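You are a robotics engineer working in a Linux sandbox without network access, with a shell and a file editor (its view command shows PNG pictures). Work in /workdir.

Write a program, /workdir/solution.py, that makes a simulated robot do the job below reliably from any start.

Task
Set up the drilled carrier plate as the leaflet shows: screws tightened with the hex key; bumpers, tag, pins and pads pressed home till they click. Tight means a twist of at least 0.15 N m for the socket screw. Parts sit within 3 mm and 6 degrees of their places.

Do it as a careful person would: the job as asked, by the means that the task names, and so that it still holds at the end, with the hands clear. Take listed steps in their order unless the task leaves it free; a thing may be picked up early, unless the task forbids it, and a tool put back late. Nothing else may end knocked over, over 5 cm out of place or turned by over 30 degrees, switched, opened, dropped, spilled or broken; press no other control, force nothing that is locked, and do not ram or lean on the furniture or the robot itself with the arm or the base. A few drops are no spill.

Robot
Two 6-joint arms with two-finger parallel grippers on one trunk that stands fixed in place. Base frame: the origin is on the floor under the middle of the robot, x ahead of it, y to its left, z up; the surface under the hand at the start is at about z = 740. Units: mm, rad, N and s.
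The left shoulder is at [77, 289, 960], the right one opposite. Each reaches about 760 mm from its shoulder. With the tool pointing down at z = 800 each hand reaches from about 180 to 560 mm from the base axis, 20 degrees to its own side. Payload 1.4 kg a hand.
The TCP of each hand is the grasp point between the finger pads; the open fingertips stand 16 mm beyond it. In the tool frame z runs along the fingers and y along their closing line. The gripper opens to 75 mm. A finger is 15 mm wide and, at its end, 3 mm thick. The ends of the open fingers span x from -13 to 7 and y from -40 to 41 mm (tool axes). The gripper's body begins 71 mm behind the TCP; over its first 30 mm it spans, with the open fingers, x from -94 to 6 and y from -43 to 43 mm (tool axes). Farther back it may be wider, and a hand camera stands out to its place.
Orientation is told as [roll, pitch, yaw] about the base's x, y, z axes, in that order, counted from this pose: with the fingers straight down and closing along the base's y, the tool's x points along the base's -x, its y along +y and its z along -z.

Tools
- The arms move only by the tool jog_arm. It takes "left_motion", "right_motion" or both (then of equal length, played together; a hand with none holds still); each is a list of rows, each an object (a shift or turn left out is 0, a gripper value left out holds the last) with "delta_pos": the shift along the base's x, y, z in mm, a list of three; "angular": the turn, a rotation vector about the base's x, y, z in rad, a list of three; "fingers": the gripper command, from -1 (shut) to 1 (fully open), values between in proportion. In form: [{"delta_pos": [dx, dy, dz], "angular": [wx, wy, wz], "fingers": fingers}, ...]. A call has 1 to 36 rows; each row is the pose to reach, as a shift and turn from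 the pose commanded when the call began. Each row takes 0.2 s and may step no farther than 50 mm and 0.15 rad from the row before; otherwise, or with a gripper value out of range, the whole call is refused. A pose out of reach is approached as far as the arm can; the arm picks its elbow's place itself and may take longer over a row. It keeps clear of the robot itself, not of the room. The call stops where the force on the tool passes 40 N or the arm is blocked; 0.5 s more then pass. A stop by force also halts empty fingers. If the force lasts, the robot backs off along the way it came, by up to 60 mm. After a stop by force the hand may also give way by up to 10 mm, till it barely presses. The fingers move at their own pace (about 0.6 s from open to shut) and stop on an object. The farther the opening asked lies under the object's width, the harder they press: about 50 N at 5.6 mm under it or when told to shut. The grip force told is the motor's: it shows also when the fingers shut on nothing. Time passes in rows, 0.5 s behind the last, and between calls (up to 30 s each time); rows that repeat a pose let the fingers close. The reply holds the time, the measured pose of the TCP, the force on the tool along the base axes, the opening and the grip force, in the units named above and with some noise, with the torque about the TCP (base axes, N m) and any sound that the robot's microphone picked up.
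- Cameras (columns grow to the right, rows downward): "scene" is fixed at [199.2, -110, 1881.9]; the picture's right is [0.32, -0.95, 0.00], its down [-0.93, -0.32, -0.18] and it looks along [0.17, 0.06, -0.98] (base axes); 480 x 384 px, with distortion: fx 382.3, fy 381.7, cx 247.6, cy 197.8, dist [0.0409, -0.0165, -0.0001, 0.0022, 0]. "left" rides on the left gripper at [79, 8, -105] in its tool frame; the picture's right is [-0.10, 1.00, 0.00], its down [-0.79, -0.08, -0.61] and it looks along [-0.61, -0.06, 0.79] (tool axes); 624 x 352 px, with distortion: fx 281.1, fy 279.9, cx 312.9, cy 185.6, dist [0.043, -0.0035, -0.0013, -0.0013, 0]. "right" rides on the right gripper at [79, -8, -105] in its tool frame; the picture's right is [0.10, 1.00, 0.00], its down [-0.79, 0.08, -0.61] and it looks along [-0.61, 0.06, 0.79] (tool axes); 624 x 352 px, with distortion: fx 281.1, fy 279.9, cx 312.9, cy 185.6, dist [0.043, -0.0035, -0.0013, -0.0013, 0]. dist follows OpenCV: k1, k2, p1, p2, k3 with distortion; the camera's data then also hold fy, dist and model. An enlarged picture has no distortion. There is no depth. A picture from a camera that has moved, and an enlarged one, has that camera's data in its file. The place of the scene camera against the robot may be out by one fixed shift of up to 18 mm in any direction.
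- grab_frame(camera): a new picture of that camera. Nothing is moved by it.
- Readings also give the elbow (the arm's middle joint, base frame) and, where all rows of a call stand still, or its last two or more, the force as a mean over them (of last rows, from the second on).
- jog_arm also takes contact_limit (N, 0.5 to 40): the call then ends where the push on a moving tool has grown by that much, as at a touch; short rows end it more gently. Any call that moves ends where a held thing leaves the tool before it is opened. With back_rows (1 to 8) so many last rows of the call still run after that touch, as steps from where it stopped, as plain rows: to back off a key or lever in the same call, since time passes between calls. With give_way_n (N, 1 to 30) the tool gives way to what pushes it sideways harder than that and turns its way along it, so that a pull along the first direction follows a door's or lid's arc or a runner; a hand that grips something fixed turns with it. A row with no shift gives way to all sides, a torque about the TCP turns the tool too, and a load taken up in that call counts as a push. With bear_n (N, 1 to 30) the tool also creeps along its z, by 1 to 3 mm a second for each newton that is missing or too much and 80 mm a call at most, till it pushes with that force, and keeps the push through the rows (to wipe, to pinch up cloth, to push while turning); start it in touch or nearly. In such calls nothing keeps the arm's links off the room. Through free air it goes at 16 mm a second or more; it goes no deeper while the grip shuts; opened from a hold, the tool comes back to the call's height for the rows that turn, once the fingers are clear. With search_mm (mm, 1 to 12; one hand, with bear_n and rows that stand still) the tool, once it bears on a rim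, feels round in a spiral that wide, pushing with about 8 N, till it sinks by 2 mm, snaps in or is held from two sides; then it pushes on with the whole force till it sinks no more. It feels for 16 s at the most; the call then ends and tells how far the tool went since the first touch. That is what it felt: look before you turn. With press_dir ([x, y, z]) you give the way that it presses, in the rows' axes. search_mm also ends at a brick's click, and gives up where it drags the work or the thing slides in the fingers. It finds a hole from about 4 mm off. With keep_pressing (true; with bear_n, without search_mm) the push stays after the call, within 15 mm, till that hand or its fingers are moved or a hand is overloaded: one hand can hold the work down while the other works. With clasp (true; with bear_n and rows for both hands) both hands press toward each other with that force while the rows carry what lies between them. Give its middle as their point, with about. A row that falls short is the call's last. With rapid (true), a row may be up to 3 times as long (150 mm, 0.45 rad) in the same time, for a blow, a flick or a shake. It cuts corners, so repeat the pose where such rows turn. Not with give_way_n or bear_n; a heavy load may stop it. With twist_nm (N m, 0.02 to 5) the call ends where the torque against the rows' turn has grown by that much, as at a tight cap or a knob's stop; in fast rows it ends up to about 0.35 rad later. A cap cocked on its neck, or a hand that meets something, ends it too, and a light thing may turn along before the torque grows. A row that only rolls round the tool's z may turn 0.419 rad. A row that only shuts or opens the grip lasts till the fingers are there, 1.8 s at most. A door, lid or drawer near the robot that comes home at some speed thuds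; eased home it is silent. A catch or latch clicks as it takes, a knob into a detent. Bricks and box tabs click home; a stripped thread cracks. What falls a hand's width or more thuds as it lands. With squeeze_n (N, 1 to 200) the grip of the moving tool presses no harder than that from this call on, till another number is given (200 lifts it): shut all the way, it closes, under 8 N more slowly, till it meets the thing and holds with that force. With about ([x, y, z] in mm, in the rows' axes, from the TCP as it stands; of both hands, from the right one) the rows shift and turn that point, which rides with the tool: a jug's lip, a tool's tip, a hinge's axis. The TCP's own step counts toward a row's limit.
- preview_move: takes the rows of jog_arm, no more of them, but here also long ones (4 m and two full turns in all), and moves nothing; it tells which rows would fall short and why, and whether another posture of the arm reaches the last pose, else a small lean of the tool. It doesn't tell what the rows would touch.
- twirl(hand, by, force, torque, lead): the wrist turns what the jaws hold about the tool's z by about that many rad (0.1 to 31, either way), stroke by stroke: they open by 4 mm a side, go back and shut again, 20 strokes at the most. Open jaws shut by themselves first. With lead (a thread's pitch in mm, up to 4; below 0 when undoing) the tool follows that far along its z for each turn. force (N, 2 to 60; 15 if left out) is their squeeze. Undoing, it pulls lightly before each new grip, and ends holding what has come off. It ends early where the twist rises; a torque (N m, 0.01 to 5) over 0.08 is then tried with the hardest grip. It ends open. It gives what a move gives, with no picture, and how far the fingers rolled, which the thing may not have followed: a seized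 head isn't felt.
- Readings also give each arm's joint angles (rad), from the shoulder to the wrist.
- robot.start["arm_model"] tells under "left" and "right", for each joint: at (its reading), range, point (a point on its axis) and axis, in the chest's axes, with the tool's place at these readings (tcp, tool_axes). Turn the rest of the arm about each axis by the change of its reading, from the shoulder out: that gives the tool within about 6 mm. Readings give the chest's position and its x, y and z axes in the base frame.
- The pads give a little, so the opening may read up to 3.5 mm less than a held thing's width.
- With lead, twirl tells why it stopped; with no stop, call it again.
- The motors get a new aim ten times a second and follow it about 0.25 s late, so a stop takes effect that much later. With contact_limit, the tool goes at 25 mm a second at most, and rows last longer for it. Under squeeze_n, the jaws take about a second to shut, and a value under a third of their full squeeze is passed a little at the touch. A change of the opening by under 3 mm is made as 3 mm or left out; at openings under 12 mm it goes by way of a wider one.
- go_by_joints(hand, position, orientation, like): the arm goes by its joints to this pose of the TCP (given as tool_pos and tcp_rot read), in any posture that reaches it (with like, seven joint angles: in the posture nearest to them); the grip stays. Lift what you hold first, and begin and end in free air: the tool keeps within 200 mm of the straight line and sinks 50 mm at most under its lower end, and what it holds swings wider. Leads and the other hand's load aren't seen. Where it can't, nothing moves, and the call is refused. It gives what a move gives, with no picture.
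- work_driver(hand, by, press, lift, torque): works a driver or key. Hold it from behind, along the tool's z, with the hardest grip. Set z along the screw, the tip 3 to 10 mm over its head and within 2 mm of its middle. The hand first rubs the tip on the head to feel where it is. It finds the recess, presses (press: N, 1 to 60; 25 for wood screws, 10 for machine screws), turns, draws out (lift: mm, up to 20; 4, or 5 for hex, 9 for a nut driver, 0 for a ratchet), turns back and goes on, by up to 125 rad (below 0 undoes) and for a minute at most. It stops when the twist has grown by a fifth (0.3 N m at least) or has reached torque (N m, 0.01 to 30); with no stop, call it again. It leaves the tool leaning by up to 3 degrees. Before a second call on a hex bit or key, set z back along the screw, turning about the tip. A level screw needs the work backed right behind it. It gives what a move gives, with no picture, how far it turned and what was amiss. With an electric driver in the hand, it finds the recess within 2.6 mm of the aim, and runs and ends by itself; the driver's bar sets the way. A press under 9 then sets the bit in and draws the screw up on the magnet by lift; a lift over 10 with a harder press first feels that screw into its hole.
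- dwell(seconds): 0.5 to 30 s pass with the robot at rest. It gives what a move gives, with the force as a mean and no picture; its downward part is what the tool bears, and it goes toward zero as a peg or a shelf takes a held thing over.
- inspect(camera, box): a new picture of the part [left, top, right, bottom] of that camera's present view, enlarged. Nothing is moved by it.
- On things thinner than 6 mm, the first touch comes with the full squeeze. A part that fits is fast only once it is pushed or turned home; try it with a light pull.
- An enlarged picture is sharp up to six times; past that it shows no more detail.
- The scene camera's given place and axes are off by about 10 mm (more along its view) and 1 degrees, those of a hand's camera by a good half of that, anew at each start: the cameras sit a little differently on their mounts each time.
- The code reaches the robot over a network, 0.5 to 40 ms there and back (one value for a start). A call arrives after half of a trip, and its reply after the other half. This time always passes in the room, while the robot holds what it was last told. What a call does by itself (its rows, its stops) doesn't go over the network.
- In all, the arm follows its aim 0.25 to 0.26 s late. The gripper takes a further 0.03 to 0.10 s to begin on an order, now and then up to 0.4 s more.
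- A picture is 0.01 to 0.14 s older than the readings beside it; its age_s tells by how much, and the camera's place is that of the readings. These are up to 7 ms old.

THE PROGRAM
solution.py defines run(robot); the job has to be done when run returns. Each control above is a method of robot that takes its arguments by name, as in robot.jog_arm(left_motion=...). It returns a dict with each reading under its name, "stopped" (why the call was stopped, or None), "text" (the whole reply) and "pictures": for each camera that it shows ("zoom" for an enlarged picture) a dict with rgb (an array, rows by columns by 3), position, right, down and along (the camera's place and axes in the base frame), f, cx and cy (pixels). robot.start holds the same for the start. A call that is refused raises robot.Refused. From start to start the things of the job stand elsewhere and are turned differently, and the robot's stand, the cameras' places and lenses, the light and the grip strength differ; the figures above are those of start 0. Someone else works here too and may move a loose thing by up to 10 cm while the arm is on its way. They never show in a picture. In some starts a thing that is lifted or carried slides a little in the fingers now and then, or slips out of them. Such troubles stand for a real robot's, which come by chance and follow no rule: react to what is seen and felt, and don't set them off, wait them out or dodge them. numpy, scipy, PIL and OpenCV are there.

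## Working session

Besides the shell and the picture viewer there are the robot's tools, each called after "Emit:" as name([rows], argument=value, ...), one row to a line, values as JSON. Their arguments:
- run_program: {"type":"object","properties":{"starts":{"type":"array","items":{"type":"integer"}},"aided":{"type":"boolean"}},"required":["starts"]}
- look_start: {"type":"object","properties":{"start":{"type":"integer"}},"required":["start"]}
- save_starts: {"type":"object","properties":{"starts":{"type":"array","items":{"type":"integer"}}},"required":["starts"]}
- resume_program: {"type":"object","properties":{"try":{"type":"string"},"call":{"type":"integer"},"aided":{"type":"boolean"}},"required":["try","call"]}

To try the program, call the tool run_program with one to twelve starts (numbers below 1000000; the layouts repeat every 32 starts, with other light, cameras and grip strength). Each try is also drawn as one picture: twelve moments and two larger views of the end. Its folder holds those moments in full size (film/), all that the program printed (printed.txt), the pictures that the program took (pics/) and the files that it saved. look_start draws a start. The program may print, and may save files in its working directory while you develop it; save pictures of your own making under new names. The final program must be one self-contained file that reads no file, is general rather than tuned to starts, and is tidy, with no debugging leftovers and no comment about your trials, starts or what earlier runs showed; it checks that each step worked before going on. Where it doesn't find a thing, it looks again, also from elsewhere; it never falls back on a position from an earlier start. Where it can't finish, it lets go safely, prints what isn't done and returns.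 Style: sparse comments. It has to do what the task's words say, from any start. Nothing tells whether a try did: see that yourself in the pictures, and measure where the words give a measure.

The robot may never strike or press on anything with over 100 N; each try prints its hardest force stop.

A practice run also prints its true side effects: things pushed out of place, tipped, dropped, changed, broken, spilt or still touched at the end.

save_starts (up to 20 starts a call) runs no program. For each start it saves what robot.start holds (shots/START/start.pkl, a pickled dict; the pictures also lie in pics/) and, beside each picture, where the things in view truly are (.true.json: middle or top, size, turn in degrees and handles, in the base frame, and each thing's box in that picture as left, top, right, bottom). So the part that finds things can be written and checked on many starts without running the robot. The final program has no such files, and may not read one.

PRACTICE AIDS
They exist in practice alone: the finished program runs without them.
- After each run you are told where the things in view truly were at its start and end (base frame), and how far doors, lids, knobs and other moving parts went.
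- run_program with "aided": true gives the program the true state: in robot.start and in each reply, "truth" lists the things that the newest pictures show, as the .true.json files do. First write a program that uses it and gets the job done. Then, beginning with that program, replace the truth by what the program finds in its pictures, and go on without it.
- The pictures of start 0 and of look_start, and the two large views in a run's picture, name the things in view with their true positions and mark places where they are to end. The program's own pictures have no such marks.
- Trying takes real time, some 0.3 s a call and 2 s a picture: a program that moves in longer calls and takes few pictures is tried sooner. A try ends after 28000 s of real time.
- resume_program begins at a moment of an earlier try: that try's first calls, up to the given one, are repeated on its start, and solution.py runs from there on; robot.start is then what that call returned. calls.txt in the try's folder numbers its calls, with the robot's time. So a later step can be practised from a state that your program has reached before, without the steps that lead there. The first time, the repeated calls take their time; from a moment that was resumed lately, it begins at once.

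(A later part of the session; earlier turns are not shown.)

```bash
cd /workdir; cat src/l_job.py src/k_screws.py
```

```text
# ---------------------------------------------------------------- the job

class Job(Screwer):
    def loose(self, *kinds):
        return [thing for thing in self.world.all(*kinds) if not thing.home]

    def search(self, spot):
        """Look again round the spot, and farther afield if need be, till every loose thing is accounted for."""
        world, views = self.world, []
        spot = np.r_[spot[:2], world.floor(spot[None])[0] + 10]
        for _ in range(3):
            views += self.look_at(spot, views)
        for thing in self.loose(KEY, *PARTS):
            if norm(thing.middle() - spot) < 160 and all(arm.held is not thing for arm in self.arms):
                fills = [colour_fill(world, view, thing.kind, thing.pose) for view in views if world.coverage(view, thing.middle()[None])[0]]
                if fills and max(fills) < 0.3:
                    world.things.remove(thing)
        world.find_missing(views)
        note('search', spot, [kind.name for kind in world.missing()], [(t.kind.name, t.middle(), t.fill) for t in self.loose(KEY, *PARTS) if norm(t.middle() - spot) < 160])
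        if world.missing() or not all(thing.sure for thing in self.loose(KEY, *PARTS) if norm(thing.middle() - spot) < 160):
            self.stock_take(views)

    def find_plate_again(self):
        world, views = self.world, []
        for _ in range(3):
            views += self.look_at(world.plate[:3, 3], views)
        found = find_plate(views)
        if found:
            moved = level(found.pose, PLATE_TOP) @ inv(world.plate)
            world.plate = moved @ world.plate
            for thing in world.all(*PARTS):
                thing.pose = moved @ thing.pose if thing.home else thing.pose
        world.things = [thing for thing in world.things if thing.kind is not BLOCK] + (world.find_fixture(views, BLOCK) or world.all(BLOCK))

    def recover(self, trouble):
        """Get the hands clear after a mishap and find out where things now are."""
        self.link.call('dwell', seconds=0.7)
        lost, spot = getattr(trouble, 'thing', None), None
        for arm in self.arms:
            if arm.has_lost():
                lost, arm.held.pose, arm.held = arm.held, arm.pose() @ arm.grip, None
            if not arm.held and self.link.reply[arm.name + '_finger_force'] > 3:
                arm.fingers(min(75, arm.width() + 10))
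            if isinstance(trouble, Stopped) and not is_parked(arm):
                spot = arm.pose()[:3, 3]
        for arm in sorted(self.arms, key=lambda arm: arm.held is not None):
            self.park(arm)
        for arm in self.arms:
            if arm.held and isinstance(trouble, Balked):
                self.put_aside(arm)
        if lost:
            spot = lost.middle()
            self.world.things.remove(lost)
            self.world.ghosts.append(lost)
            for seat in itertools.chain(*self.steps):
                seat.thing = None if seat.thing is lost else seat.thing
        if isinstance(trouble, Astray):
            self.find_plate_again()
        if spot is not None:
            self.search(spot)

    def persist(self, action, *arguments, tries=5):
        for _ in range(tries):
            try:
                action(*arguments)
                return True
            except (Trouble, ValueError, IndexError) as trouble:
                print(f'{trouble}')
                note('trouble', trouble)
                with contextlib.suppress(Trouble):
                    self.recover(trouble)
        for arm in self.arms:
            if arm.held:
                self.put_aside(arm)
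        return False

    def put_aside(self, arm):
        """Lay down what the hand holds."""
        thing, room = arm.held, Room(self.world, arm.held)
        legs = [Leg(arm, inv(arm.grip), arm.span, 0)]
        options = [option for pose in resting_poses(self.world, room, thing.kind, thing.kind.rests) for option in setdowns(room, thing.kind, pose, legs) or setdowns(room, thing.kind, pose, legs, -5)]
        with contextlib.suppress(Trouble):
            if options:
                tool = min(options, key=lambda option: option[0])[2]
                self.set_down(arm, tool @ arm.grip, tool)

    def follow_route(self, thing, legs):
        """Carry the thing along its legs; False if it comes to sit in the fingers otherwise than planned."""
        for leg in legs:
            if leg.aloft:
                self.hand_over(thing, leg)
            elif leg.take is not None:
                if leg.before:
                    self.set_down(leg.before.arm, leg.leave @ inv(leg.before.grasp), leg.leave)
                self.pick(thing, leg)
            axis = np.outer((0, thing.kind.height), EZ)
            if norm(apply(leg.arm.grip, axis) - apply(inv(leg.grasp), axis), axis=1).max() > 3 + 0.03 * thing.kind.height:
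                return False
        return True

    def fetch(self, seats):
        """Get a part for one of these seats into a hand that can fit it; returns the arm, the seat and the tool pose there."""
        kind = seats[0].kind
        if not self.loose(kind):
            self.stock_take([])
        for _ in range(5):
            things = [arm.held for arm in self.arms if arm.held] or sorted(self.loose(kind), key=lambda thing: (
                -self.world.floor(thing.middle()[None])[0], min(norm(thing.middle() - base) for base in BASES.values())))
            thing, route = next(((thing, route) for thing in things for route in [plan_route(self.world, self.arms, thing, seats)] if route), (None, None))
            if route:
                _, legs, seat, tool = route
                note('=====', seat.name, kind.name, [(l.arm.name, l.aloft, l.width, round(np.degrees(angle(l.take[:3, 2], -EZ)))) for l in legs if l.take is not None], 'lean', np.degrees(angle(tool[:3, 2], -EZ)), route[0], 't', self.link.reply['t'])
                if self.follow_route(thing, legs):
                    return legs[-1].arm, seat, tool
            elif any(arm.held for arm in self.arms):
                self.put_aside(self.arms[self.arms[0].held is None])
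            elif not any(self.draw_near(thing) for thing in things):
                break
        raise Trouble(f'no {kind.name} can be brought to its place')

    def draw_near(self, thing):
        return False

    def fit_one(self, seats):
        seat, arm = next((seat for seat in seats if seat.thing), None), None
        if not seat:
            arm, seat, tool = self.fetch(seats)
            self.enter(arm, seat, tool)
            self.press(arm, seat, tool)
        self.confirm(seat, arm)

    def return_key(self, stand):
        """Stand the key in its block again."""
        if self.loose(KEY) or not self.world.all(KEY):
            arm, _, tool = self.fetch([stand])
            self.enter(arm, stand, tool)
            arm.line(self.aim(arm, stand.pose, tool, -1), step=8, learn=0)
            if self.offset(arm, stand)[2] > 4 and all(self.push(arm, stand, tool, force) > 6 for force in (2, 5)):
                raise Trouble('the hex key does not go down into its block')
            arm.held.pose, arm.held.home = stand.pose, True
            self.let_go(arm)
            self.rise(arm, 30)
            self.examine(arm, self.world.all(KEY)[0], 2.5)

    def use_key(self, stand, seats):
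        """Tighten those of the screws that are not yet tight."""
        arm = next((arm for arm in self.arms if arm.held), None)
        if not arm:
            keys = self.world.all(KEY)
            if not keys or keys[0].pose[2, 2] < 0.97:
                self.return_key(stand)
            arm = self.take_key(self.world.all(KEY)[0], seats)
        for seat in seats:
            if not seat.tight:
                self.tighten(arm, seat)

    def tighten_screws(self, seats):
        seats = [seat for seat in seats if seat.done and self.persist(self.run_down, seat, tries=3)]
        keys, blocks = self.world.all(KEY), self.world.all(BLOCK)
        if seats and keys and blocks:
            stand = KeyStand(self.world, keys[0])
            self.persist(self.use_key, stand, seats)
            if not self.persist(self.return_key, stand):
                print('Not done: the hex key is not back in its block.')

    def work(self):
        for step in self.steps:
            for kind in dict.fromkeys(seat.kind for seat in step):
                seats = [seat for seat in step if seat.kind is kind and not seat.done and (not seat.under or seat.under.done)]
                while seats:
                    if not self.persist(self.fit_one, seats):
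                        seats.remove(next((seat for seat in seats if seat.thing), seats[0]))
                    seats = [seat for seat in seats if not seat.done]
                    note('hook', 'seat', self)
            if step[0].kind is SCREW:
                self.tighten_screws(step)
                note('hook', 'screws', self)

    def run(self):
        try:
            self.survey()
        except Trouble as trouble:
            print(f'Nothing is done: {trouble}.')
            return
        self.steps = make_steps(self.world)
        note('hook', 'survey', self)
        self.work()
        for arm in self.arms:
            self.persist(self.park, arm, tries=2)
        undone = [f'{seat.kind.name} at {seat.name}' for seat in itertools.chain(*self.steps) if not seat.done or seat.kind is SCREW and not seat.tight]
        print('Not done: ' + ', '.join(undone) + '.' if undone else 'The plate is set up.')


def run(robot):
    Job(robot).run()


# ---------------------------------------------------------------- the screws

PITCH, SCREW_TRAVEL, SOCKET_DEPTH, TIGHT = 1.25, 6.5, 4.0, 0.3


def widest_turn(arm, room, pivot, grasp, cloud):
    """The first and last angle of the longest clockwise turn about the pivot's z that the arm can make with this grasp."""
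    tools = pivot @ spins(72) @ grasp
    good = (joint_slack(arm.rough(tools)) > 0.12) & (joint_slack(arm.rough(shift(0, 0, 20) @ tools)) > 0.04)
    good[good] = room.lack(tools[good], cloud) <= 0
    runs = [np.argmin(np.r_[np.roll(good[::-1], i + 1), False]) for i in range(72)]
    first = int(np.argmax(runs))
    return first * np.pi / 36, (first - runs[first] + 1) * np.pi / 36


def head_grasp(lean):
    """A grasp of a screw's head that keeps the fingers above its underside."""
    R = ry(-lean) @ DOWN
    return frame(R, (-6.25 * max(0, 1 - lean / 0.7), 0, 27.3) - R @ (6, 0, 16))


def turning(arm, pivot, grasp, first, last, sink=0.0):
    """Joint angles that turn the hand about the pivot's z, sinking by so much."""
    return [arm.solve(pivot @ frame(rz(first + s * (last - first)), (0, 0, -s * sink)) @ grasp)
            for s in np.linspace(0, 1, int(abs(last - first) / 0.1) + 2)[1:]]


def key_grasp(lean):
    """A grasp of the key's handle by its ends."""
    R = ry(-lean) @ DOWN
    return frame(R, (KEY_LENGTH - 11) * EZ - R @ (-1.5, 0, 7.5))


def socket(screw_seat):
    x, y, z = screw_seat.local[:3, 3]
    return Seat(screw_seat.world, f'the {screw_seat.name} screw', KEY, x, y, z + SCREW.height - SOCKET_DEPTH, SOCKET_DEPTH, under=screw_seat)


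class Screwer(Fitter):
    def screw_height(self, arm, seat, doubt):
        """Look how high the screw stands over the place where its thread takes."""
        screw = seat.thing
        views = [arm.look() for _ in range(int(doubt > 1))] + [arm.look(around(seat.under.thing, seat.under.pose, 3 + doubt))]
        self.align(arm, seat, views, doubt)
        found = fit(screw.shape, screw.pose, [(views[-1], views[-1].pose)], [0.2, 0.2, doubt, 0.004, 0.004, 1e-3], screw.pose @ shift(0, 0, 29),
                    self.world.blockers(screw), colour='black')
        note('view', views[-1], 'screw', 'screw', found.pose)
        note('screw', found.score, found.count, apply(inv(seat.pose) @ found.pose, (0, 0, 29)) - (0, 0, 29))
        if found.score < 0.3:
            raise Trouble(f'the {seat.name} screw is not seen in its hole')
        return apply(inv(seat.pose), found.pose[:3, 3])[2]

    def stroke(self, arm, screw, grasp, first, span):
        """Pinch the head lightly, turn it, let go and turn back."""
        pivot, sink = screw.pose, span * PITCH / (2 * np.pi)
        arm.line(pivot @ frame(rz(first)) @ grasp, step=8)
        arm.settle(pivot @ frame(rz(first)) @ grasp, 1.4, (0, 0, 14), 2)
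        note('at head', apply(inv(pivot) @ arm.pose() @ inv(grasp), (0, 0, 30)) - (0, 0, 30))
        arm.fingers(0, 6)
        note('pinched', arm.width(), self.link.reply[arm.name + '_finger_force'])
        with contextlib.suppress(Stopped):
            arm.follow(turning(arm, pivot, grasp, first, first - span, sink), learn=0, press=1.0, turn=0.14)
        note('turned', apply(inv(pivot) @ arm.pose() @ inv(grasp), (0, 0, 30)) - (0, 0, 30), arm.width())
        arm.follow([arm.goal], learn=0, width=27)
        reached = first - span + wrap(heading((inv(pivot) @ arm.pose() @ inv(grasp))[:3, 0]) - first + span)
        arm.follow(turning(arm, shift(0, 0, 1.5) @ pivot, grasp, reached, first), turn=0.14)

    def run_down(self, seat):
        """Spin the screw in by hand until a last quarter turn is left for the key."""
        screw, room, options = seat.thing, Room(self.world, seat.thing), []
        for arm, lean in itertools.product(self.arms, np.radians([5, 15, 25, 35, 45])):
            first, last = widest_turn(arm, room, seat.pose @ shift(0, 0, -SCREW_TRAVEL), head_grasp(lean), hand_cloud(arm, 27, stroke=14))
            options.append((min(first - last, 3.4) - 0.5 * lean, arm, head_grasp(lean), first, last))
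        _, arm, grasp, first, last = max(options, key=lambda option: option[0])
        span = min(first - last, 3.4)
        first = (first + last + span) / 2
        note('run down', arm.name, np.degrees([angle(grasp[:3, 2], -EZ), first, span]))
        if span < 0.5:
            raise Trouble(f'there is no room to turn the {seat.name} screw')
        self.travel(arm, shift(0, 0, 14) @ screw.pose @ frame(rz(first)) @ grasp, 27)
        self.screw_height(arm, seat, 2.5)
        arm.line(shift(0, 0, 3) @ screw.pose @ frame(rz(first)) @ grasp, step=8)
        start = self.screw_height(arm, seat, 1.0)
        bias = start if abs(start) < 0.9 else 0
        gaps, patience = [SCREW_TRAVEL + start - bias], int(9 / span) + 2
        while gaps[-1] > 0.35 and (len(gaps) < patience or gaps[-patience] - gaps[-1] > 0.3):
            self.stroke(arm, screw, grasp, first, min(span, 2 * np.pi * (gaps[-1] - 0.2) / PITCH))
            gaps.append(SCREW_TRAVEL + self.screw_height(arm, seat, 1.0) - bias)
            screw.pose = seat.pose @ shift(0, 0, gaps[-1] - SCREW_TRAVEL)
        self.rise(arm)
        note('gaps', np.array(gaps))
        if gaps[-1] > 1.3:
            raise Trouble(f'the {seat.name} screw does not run in')
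        seat.local = inv(seat.root) @ screw.pose

    def take_key(self, key, seats):
        """Draw the key from its block, in the grasp that leaves most room to turn it on the screws."""
        room, options = Room(self.world, key), []
        for arm, lean, flip in itertools.product(self.arms, np.radians([10, 18, 26, 33, 39, 45]), spins(2)):
            grasp = key_grasp(lean)
            take = key.pose @ flip @ grasp
            cost = pose_costs(arm, room, take[None, None], np.array([72]), 3)[0, 0] + reach_cost(arm, shift(0, 0, 12) @ take)
            if np.isfinite(cost):
                spans = [np.subtract(*widest_turn(arm, room, socket(seat).pose, grasp, hand_cloud(arm, 72))) for seat in seats]
                options.append((min(*spans, 1.8) + 3 * min(*spans, 1.3) - 0.2 * cost - lean - 0.4 * (lean > 0.7), Leg(arm, grasp, 72, cost, take)))
        if not options:
            raise Trouble('the hex key is out of reach')
        leg = max(options, key=lambda option: option[0])[1]
        note('key', leg.arm.name, np.degrees(angle(leg.take[:3, 2], -EZ)))
        self.pick(key, leg)
        key.home = False
        self.rise(leg.arm)
        return leg.arm

    def twist_on(self, arm):
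        return self.link.reply[arm.name + '_torque'][2]

    def move_key(self, arm, seat, turn, place, press):
        """Turn the key about its shaft to this angle, with its tip going to this place."""
        start = inv(seat.pose) @ arm.pose(arm.goal) @ arm.grip
        start[:3, 3] = self.offset(arm, seat)
        path = [arm.solve(seat.pose @ between(start, frame(rz(turn), place), s) @ inv(arm.grip)) for s in (1 / 3, 2 / 3, 1)]
        arm.follow(path, learn=0, press=press, turn=0.1, rest=2)
        note('turn', np.degrees(turn), self.offset(arm, seat), np.array(place), np.array(self.link.reply[arm.name + '_torque']), np.array(self.link.reply[arm.name + '_wrist_force']), self.link.heard)

    def turn_key(self, arm, seat, turn, last):
        """Turn the key, feeling round for the socket; returns the angle reached, whether it got in, and whether the screw is tight."""
        inside, firm, top = False, 0, min(self.offset(arm, seat)[2], seat.entry + 1.5)
        for count in range(40):
            place = self.offset(arm, seat)
            inside = (inside or place[2] < max(top - 2.3, seat.entry - 2.6) or self.twist_on(arm) > 0.18) and place[2] > -5.5
            firm = (firm + 1) * (self.twist_on(arm) > TIGHT - 0.03 * (firm > 0))
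            if firm > 1 or turn <= last - 0.1 * (self.twist_on(arm) > 0.18) or not inside and (count > 6 or norm(place[:2]) > 4):
                break
            turn -= np.clip((TIGHT + 0.08 - self.twist_on(arm)) / 1.3, 0.02, min(0.26, max(turn - last, 0.05)))
            sideways = 0.8 * place if inside else rz(2.4 * count) @ EX * (count > 0) * (1 + 0.15 * count)
            self.move_key(arm, seat, turn, (*sideways[:2], place[2]), 4)
        return turn, inside, firm > 1

    def draw_key(self, arm, seat, turn):
        """Ease the key back till it is slack in the socket, and lift it out."""
        for count, pull in enumerate((0, 1, 2, 2, 3, 3, 4, 4, 5, 6, 7, 8, 10, 12)):
            place = self.offset(arm, seat)
            if place[2] > seat.entry + 1.5:
                break
            turn += np.clip(self.twist_on(arm) / 4, -0.03, 0.06) + 0.02 * (-1) ** count * (count > 5)
            self.move_key(arm, seat, turn, place * (0.8, 0.8, 1) + 2.5 * EZ, -pull)
        arm.line(seat.pose @ frame(rz(turn), (seat.entry + 8) * EZ) @ inv(arm.grip), step=6, learn=0)
        note('out', self.offset(arm, seat))
        return turn

    def tighten(self, arm, screw_seat):
        """Set the key in the screw and turn it, setting it again as often as needed, till the twist is high enough."""
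        seat = socket(screw_seat)
        first, last = widest_turn(arm, Room(self.world, arm.held), seat.pose, inv(arm.grip), hand_cloud(arm, 72))
        turn = first = min(first, (first + last) / 2 + 1.3)
        note('tighten', np.degrees([first, last]))
        key = Seat(self.world, seat.name, KEY, *seat.local[:3, 3], seat.entry, first, screw_seat)
        self.approach(arm, key, None)
        for _ in range(14):
            key.local = seat.local @ frame(rz(turn))
            self.touch_down(arm, key, None, np.zeros(3))
            turn, inside, screw_seat.tight = self.turn_key(arm, seat, turn, last)
            turn = self.draw_key(arm, seat, turn)
            if screw_seat.tight:
                return
            back = (first - turn - 0.1) // (np.pi / 3) * np.pi / 3 + 0.1 if inside and first - turn > 1.15 else first - turn
            arm.follow(turning(arm, shift(0, 0, seat.entry + 8) @ seat.pose, inv(arm.grip), turn, turn + back))
            turn += back
        raise Trouble(f'the key does not get {seat.name} tight')
```

```bash
cd /workdir; cat src/i_hands.py src/j_fit.py
```

```text
# ---------------------------------------------------------------- picking up, passing on and setting down

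SQUEEZE = {BUMPER: 25, PAD: 25}


class Gone(Trouble):
    """A thing is not where it was thought to be."""

    def __init__(self, thing):
        super().__init__(f'the {thing.kind.name} is not where it was')
        self.thing = thing


def widened(points, margin):
    return np.vstack([points + margin * e for e in (EX, -EX, EY, -EY)])


def around(thing, pose, margin):
    return widened(apply(pose, thing.kind.corners), margin)


def colour_fill(world, view, kind, pose):
    """From -1 to 1: how much of the thing's outline shows its colour."""
    middles, normals = kind.painted.skin
    facing = np.maximum(normals @ unit(apply(inv(pose), view.pose[:3, 3]) - kind.shape.middle), 0)
    votes = Evidence(world, [view], kind.colour, []).read(0, apply(pose, middles))
    return facing @ votes / (facing @ (votes != 0) + 0.1 * facing.sum())


class Handler(Worker):
    def opening(self, arm, room, tool, width):
        """The widest useful opening for which there is room."""
        for spare in (20, 14):
            if room.lack(tool[None], hand_cloud(arm, min(75, width + spare)), 1)[0] <= 0:
                return min(75, width + spare)
        return min(75, width + 9)

    def examine(self, arm, thing, doubt):
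        """Measure a resting thing from close by; the arm's own height error is learnt with it."""
        view, old = arm.look(around(thing, thing.pose, 6 + 2 * doubt)), thing.middle()
        turn = 1e-3 if thing.kind.round and abs(thing.pose[2, 2]) > 0.999 else 0.03 * doubt
        found = fit(thing.shape, thing.pose, [(view, view.pose)], [doubt, doubt, 0.5 * doubt, 0.006, 0.006, turn], shift(old),
                    self.world.blockers(thing), colour=thing.kind.colour)
        fill, middle = colour_fill(self.world, view, thing.kind, found.pose), apply(found.pose, thing.shape.middle)
        note('view', view, 'examine', thing.kind.name, found.pose)
        note('examine', thing.kind.name, found.score, fill, found.count, middle - old)
        if found.score < 0.3 or fill < -0.1:
            raise Gone(thing)
        thing.pose = frame(rz(rotvec(found.pose @ inv(thing.pose))[2]), (*middle[:2], old[2])) @ shift(-old) @ thing.pose
        arm.local, thing.sure = shift(0, 0, old[2] - middle[2]) @ arm.local, True

    def grip(self, arm, thing, leg, tool, opening):
        """Shut the fingers on the thing; the tool pose is the one that was aimed at."""
        arm.fingers(0, SQUEEZE.get(thing.kind, 200))
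        miss = untwist(inv(arm.pose()) @ tool)
        note('closed', arm.width(), leg.width, self.link.reply[arm.name + '_finger_force'], miss * (1, 1, 1, 57, 57, 57))
        if not leg.width - (7 if thing.kind in SQUEEZE else 4) < arm.width() < leg.width + 2.5:
            arm.fingers(opening)
            return False
        arm.held, arm.grip, arm.span = thing, twist(miss * (1, 0, 1, 0, 1, 0)) @ inv(tool) @ thing.pose, leg.width
        return True

    def let_go(self, arm, spare=8):
        arm.held = None
        arm.fingers(min(75, arm.span + spare))

    def take_hold(self, thing, leg):
        """Come down on a resting thing, looking on the way, and grip it; returns the pose just above."""
        arm, grasp = leg.arm, inv(thing.pose) @ leg.take
        opening = self.opening(arm, Room(self.world, thing), leg.take, leg.width)
        way = perch(arm, Room(self.world), hand_cloud(arm, opening), leg.take, 0)
        above = shift(way[min(2, len(way) - 1)][:3, 3] - leg.take[:3, 3])
        self.travel(arm, way[-1], opening)
        self.examine(arm, thing, 3.0)
        arm.line(above @ thing.pose @ grasp, step=12)
        for _ in range(3):
            self.examine(arm, thing, 1.2)
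            arm.settle(above @ thing.pose @ grasp, 0.4 * (opening - leg.width), (0, 0, 10), 4)
            arm.line(thing.pose @ grasp, step=10)
            if (arm.pose() - thing.pose @ grasp)[2, 3] < 5:
                arm.settle(thing.pose @ grasp, 0.8, (0, 0, 10), 4)
                note('miss', untwist(inv(thing.pose @ grasp) @ arm.pose()) * (1, 1, 1, 57, 57, 57))
                if self.grip(arm, thing, leg, thing.pose @ grasp, opening):
                    return above @ thing.pose @ grasp
            note('held up', (arm.pose() - thing.pose @ grasp)[2, 3])
            arm.line(above @ thing.pose @ grasp, step=10)
        raise Gone(thing)

    def pick(self, thing, leg):
        leg.arm.line(self.take_hold(thing, leg), step=10)
        self.check_grip(leg.arm)

    def fit_held(self, arm, views, doubt, others=()):
        """Measure how the thing sits in the fingers; it may have slid down in them, and rubber is squashed."""
        thing, view = arm.held, views[-1]
        narrow = min(1, (arm.width() + 1.1) / arm.span) if thing.kind is BUMPER else 1
        middle = shift(apply(arm.grip, thing.shape.middle))
        squash = inv(arm.grip) @ middle @ np.diag([narrow ** -0.2, narrow, 1, 1]) @ inv(middle) @ arm.grip

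        def fit_from(pose, doubt):
            sigma = np.array([1, 0.4, 1, 0.008, 0.04, 0.008]) * np.minimum(doubt, (9, 1.5, 9, 1.5, 9, 1.5))
            return fit(thing.shape, pose, [(v, view.pose) for v in views], sigma, view.tool @ shift(0, 0, 8),
                       lambda view: [(view.hand, view.tool, 0.8), *others], colour=thing.kind.colour)

        start = view.tool @ arm.grip @ squash
        found = fit_from(start, doubt)
        if found.score < 0.58:
            slid = fit_from(max((fit_from(shift(0, 0, -drop) @ start, 3) for drop in (0, 6, 12, 18)), key=lambda f: f.score).pose, 1)
            note('slid', found.score, found.count, slid.score, slid.count)
            found = slid if slid.score > max(found.score + 0.05, 0.38) and slid.count > 0.6 * found.count else found
        grip = inv(view.tool) @ found.pose @ np.linalg.inv(squash)
        note('held', thing.kind.name, found.score, found.count, untwist(shift(0, 0, -8) @ grip @ inv(arm.grip) @ shift(0, 0, 8)) * (1, 1, 1, 57, 57, 57))
        note('view', view, 'held', thing.kind.name, found.pose)
        if found.score > 0.33:
            arm.grip = twist(untwist(grip))
        return found.score > 0.33

    def check_grip(self, arm):
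        if arm.has_lost():
            raise Trouble(f'the {arm.held.kind.name} slipped out')
        if not self.fit_held(arm, [arm.look(around(arm.held, arm.pose() @ arm.grip, 8))], 1.5):
            self.fit_held(arm, [arm.look(around(arm.held, shift(0, 0, -10) @ arm.pose() @ arm.grip, 25))], 2.5)

    def hand_over(self, thing, leg):
        giver, taker, opening = leg.before.arm, leg.arm, leg.width + 12
        self.travel(giver, leg.leave)
        self.check_grip(giver)
        thing.pose = giver.pose() @ giver.grip
        spin = inv(thing.pose) @ leg.take @ inv(leg.grasp)
        grasp = frame(rz(np.arctan2(spin[1, 0] - spin[0, 1], spin[0, 0] + spin[1, 1]) * thing.kind.round)) @ leg.grasp
        self.travel(taker, thing.pose @ grasp @ shift(0, 0, -45), opening, alone=False)
        for doubt, back in ((3.0, 18), (1.2, 0)):
            thing.pose = giver.pose() @ giver.grip
            view = taker.look(around(thing, thing.pose, 6 + 2 * doubt))
            found = fit(thing.shape, thing.pose, [(view, view.pose)], [doubt] * 3 + [0.01 * doubt] * 3, shift(thing.middle()),
                        lambda view: [(view.hand, view.tool, 1), (giver.hand(), giver.pose(), 1.5)], colour=thing.kind.colour)
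            note('view', view, 'offered', thing.kind.name, found.pose)
            note('offered', found.score, found.count, apply(found.pose, thing.shape.middle) - thing.middle(), 'apart', hand_distance([taker.pose()], hand_cloud(taker, opening), giver))
            if found.score > 0.3:
                taker.local = thing.pose @ inv(found.pose) @ taker.local
            taker.line(thing.pose @ grasp @ shift(0, 0, -back), step=10)
        thing.pose = giver.pose() @ giver.grip
        taker.settle(thing.pose @ grasp, 0.8, (0, 0, 10), 4)
        note('miss', untwist(inv(thing.pose @ grasp) @ taker.pose()) * (1, 1, 1, 57, 57, 57))
        note('view', taker.look(), 'meeting', thing.kind.name, thing.pose)
        gripped = self.grip(taker, thing, leg, thing.pose @ grasp, opening)
        if gripped:
            self.let_go(giver, 10)
        free = giver if gripped else taker
        free.line(free.pose(free.goal) @ shift(0, 0, -45), step=12)
        self.park(free)
        if not gripped:
            raise Trouble(f'the other hand missed the {thing.kind.name}')
        self.check_grip(taker)

    def aim(self, arm, pose, tool, rise=0.0):
        """The tool pose, turned like the given one, that holds the part so far above the pose."""
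        if arm.held.kind.round:
            spin = inv(pose) @ tool @ arm.grip
            pose = pose @ frame(rz(np.arctan2(spin[1, 0] - spin[0, 1], spin[0, 0] + spin[1, 1])))
        return shift(0, 0, rise) @ pose @ inv(arm.grip)

    def rise(self, arm, height=22):
        start = arm.pose(arm.goal)
        arm.line(perch(arm, Room(self.world, arm.held), hand_cloud(arm, arm.width(), True), start, 3)[:1 + round(height / 10)][-1], step=10)

    def set_down(self, arm, pose, tool):
        thing = arm.held
        self.travel(arm, self.aim(arm, pose, tool, 20))
        self.check_grip(arm)
        pose = self.aim(arm, pose, tool) @ arm.grip
        arm.line(self.aim(arm, pose, tool, -3), step=5, learn=0)
        miss = untwist(inv(shift(pose[:3, 3])) @ arm.pose() @ arm.grip @ inv(frame(pose[:3, :3])))
        thing.pose = frame(rz(miss[5]) @ pose[:3, :3], pose[:3, 3] + miss[:3] * (1, 1, 0))
        self.let_go(arm)
        self.rise(arm)


# ---------------------------------------------------------------- fitting the parts

CLICKING = (BUMPER, TAG, THIN_PIN, THICK_PIN, PAD)


class Astray(Trouble):
    """The plate or the key block is not where it was thought to be."""


class Balked(Trouble):
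    """A part does not go in as it is held."""


class Fitter(Handler):
    def align(self, arm, seat, views, doubt, hidden=()):
        """Correct the arm's pose by what the views show around this seat."""
        spot, others = apply(seat.pose, (0, 0, seat.entry)), self.world.blockers(arm.held, *seat.below())
        found = fit(seat.landmarks, seat.root, [(view, view.pose) for view in views], [doubt] * 3 + [0.004 * doubt] * 3, shift(spot),
                    lambda view: [b for b in others(view) if b[1] is not seat.root] + [(shape, view.tool @ M, 0.8) for shape, M in hidden])
        note('plate', found.score, found.count, untwist(shift(-spot) @ found.pose @ inv(seat.root) @ shift(spot)) * (1, 1, 1, 57, 57, 57))
        if found.score > 0.35:
            arm.local = seat.root @ inv(found.pose) @ arm.local
            for view in views:
                arm.place(view)
        return found.score > 0.35

    def sight(self, arm, seat, doubt):
        """Measure the held part, and the things around its seat, from where the hand is."""
        thing, spot = arm.held, apply(seat.pose, (0, 0, seat.entry))
        if arm.has_lost():
            raise Trouble(f'the {thing.kind.name} slipped out')
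        foot = apply(arm.pose() @ arm.grip, thing.kind.cloud[thing.kind.cloud[:, 2] < 42])
        views = [arm.look(), arm.look(np.vstack([widened(foot, 6), spot + box(-16, 16, -16, 16, -6, 0)]))]
        self.fit_held(arm, views if thing.kind.height > 42 else views[1:], 0.5 * doubt, self.world.blockers(thing)(views[0])[1:])
        good = self.align(arm, seat, views, doubt, [(thing.shape, arm.grip)])
        note('view', views[0], 'wide', 'plate', self.world.plate)
        return good

    def offset(self, arm, seat):
        return apply(inv(seat.pose) @ arm.pose(), arm.grip[:3, 3])

    def push(self, arm, seat, tool, force):
        """Press the held part down with this force; returns its height over the seat."""
        try:
            arm.bear(self.aim(arm, seat.pose, tool, max(self.offset(arm, seat)[2], 0)), -force * EZ, arm.grip[:3, 3])
        except Stopped as stop:
            if 'blocked' not in str(stop):
                raise
        note('push', force, self.offset(arm, seat), np.degrees((inv(seat.pose) @ arm.pose() @ arm.grip)[:2, 2]), 'F', np.array(self.link.reply[arm.name + '_wrist_force']), arm.width())
        return self.offset(arm, seat)[2]

    def approach(self, arm, seat, tool):
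        self.travel(arm, self.aim(arm, seat.pose, tool, seat.entry + 14))
        if not (self.sight(arm, seat, 2.0) or self.sight(arm, seat, 5.0)):
            raise Astray(f'{seat.name} is not seen')

    def touch_down(self, arm, seat, tool, nudge):
        """Lower the held part, by sight, onto the mouth of its seat."""
        arm.line(shift(nudge) @ self.aim(arm, seat.pose, tool, seat.entry + 3.5), step=8)
        self.sight(arm, seat, 1.0)
        note('hover', self.offset(arm, seat), nudge)
        hover = shift(nudge) @ self.aim(arm, seat.pose, tool, seat.entry + 3.5)
        arm.settle(hover, 0.8, arm.grip[:3, 3], 3)
        note('settled', self.offset(arm, seat))
        arm.line(shift(0, 0, -6) @ hover, step=3, learn=0)
        note('touch', self.offset(arm, seat))

    def sinks(self, arm, seat, tool):
        """Push the part into the mouth; it gets a firm push only once it is seen to be on its way."""
        for force in (2, 4, 7, 11, 16):
            if force == 11:
                self.sight(arm, seat, 1.0)
                x, y, z = self.offset(arm, seat)
                note('seen', x, y, z)
                if z > seat.entry - (0.4 if np.hypot(x, y) < 0.6 else 1.5):
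                    return False
            if self.push(arm, seat, tool, force) < seat.started or 'snap' in self.link.heard:
                return norm(self.offset(arm, seat)[:2]) < 7
        return False

    def enter(self, arm, seat, tool):
        """Bring the held part over its seat and get it well started there, feeling round the place if need be."""
        room, nudges, again = Room(self.world, arm.held), [(0, 0)], False
        self.approach(arm, seat, tool)
        self.link.heard, ray = '', frame(rz(heading(-tool[:3, 0])))
        for attempt in range(8):
            deepest, nudge = self.aim(arm, seat.pose, tool, seat.entry - 4), apply(ray, (*nudges[0], 0))
            if joint_slack(arm.rough(deepest)) < 0.03 or room.lack(deepest[None], hand_cloud(arm, arm.span))[0] > 1:
                raise Trouble(f'the {seat.kind.name} has turned in the fingers')
            self.touch_down(arm, seat, tool, nudge)
            if self.sinks(arm, seat, tool):
                return
            miss = seat.pose[:3, :3] @ self.offset(arm, seat) - nudge
            if not attempt:
                ahead = 2 * np.sign(seat.entry - miss[2])
                nudges += [(ahead, 0), (-ahead, 0), (0, 1.8), (0, -1.8), (2 * ahead, 0), (-2 * ahead, 0), (0, 0)]
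            again = norm(miss[:2]) > 1.3 and not again
            nudges = nudges if again else nudges[1:]
            self.push(arm, seat, tool, 0)
            arm.line(self.aim(arm, seat.pose, tool, seat.entry + 9), step=8)
        raise Balked(f'the {seat.kind.name} does not go in at {seat.name}')

    def press(self, arm, seat, tool):
        """Push the started part home, till it clicks if it is of that sort, and leave it there."""
        seat.thing, height = arm.held, 99
        with contextlib.suppress(Stopped):
            for force in (8, 12, 16, 20, 24, 30) if seat.kind in CLICKING else (3, 6, 12):
                if 'snap' in self.link.heard or height < (-7 if seat.kind in CLICKING else 1):
                    break
                height = self.push(arm, seat, tool, force)
        height = self.offset(arm, seat)[2]
        note('pressed', force, self.link.heard, self.offset(arm, seat))
        seat.clicked |= 'snap' in self.link.heard
        seat.thing.pose, seat.thing.home = seat.pose @ shift(0, 0, height * (height > 1.5 and not seat.clicked)), True
        with contextlib.suppress(Stopped):
            self.push(arm, seat, tool, 0)
        self.let_go(arm)
        self.rise(arm)

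    def seen_height(self, arm, seat):
        """Look how far the part stands above its seat."""
        thing = seat.thing
        views = [arm.look(), arm.look(around(thing, thing.pose, 12))]
        self.align(arm, seat, views, 1.0)
        found = max((fit(thing.shape, pose, [(views[1], views[1].pose)], [0.4, 0.4, 2.5, 0.02, 0.02, 1e-3], shift(thing.middle()),
                         self.world.blockers(thing), colour=thing.kind.colour)
                     for pose in (seat.pose, seat.pose @ shift(0, 0, 0.7 * seat.entry))), key=lambda found: found.score)
        fill, height = colour_fill(self.world, views[1], thing.kind, found.pose), apply(inv(seat.pose), found.pose[:3, 3])[2]
        note('view', views[1], 'seated', thing.kind.name, found.pose)
        note('seated', found.score, found.count, fill, untwist(inv(seat.pose) @ found.pose) * (1, 1, 1, 57, 57, 57))
        if (found.score < 0.3 or fill < -0.1) and not seat.clicked:
            seat.thing = None
            raise Gone(thing)
        return height if found.score >= 0.3 else 0

    def confirm(self, seat, arm=None):
        """Check that the part is home; if it is not, take it by a better hold and press again."""
        thing = seat.thing
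        for attempt in range(4):
            if arm:
                height = self.seen_height(arm, seat)
                thing.pose = seat.pose @ shift(0, 0, height * (height > 1))
                if height < 2 if seat.clicked else height < 1.2 and (seat.kind not in CLICKING or attempt > 2):
                    thing.pose, seat.done = seat.pose, True
                    return
            legs = pickups(self.arms, Room(self.world, thing), thing.kind, shift(0, 0, -2.5) @ seat.pose)
            if not legs or attempt == 3:
                break
            leg = min(legs, key=lambda leg: leg.cost + 8 * angle(leg.take[:3, 2], -EZ) ** 2 - 0.3 * attempt * leg.take[2, 3])
            arm, leg.take = leg.arm, thing.pose @ inv(seat.pose) @ shift(0, 0, 2.5) @ leg.take
            note('again', arm.name, np.degrees(angle(leg.take[:3, 2], -EZ)))
            self.take_hold(thing, leg)
            self.link.heard = ''
            self.press(arm, seat, leg.take)
        raise Trouble(f'the {seat.kind.name} at {seat.name} is not home')
```

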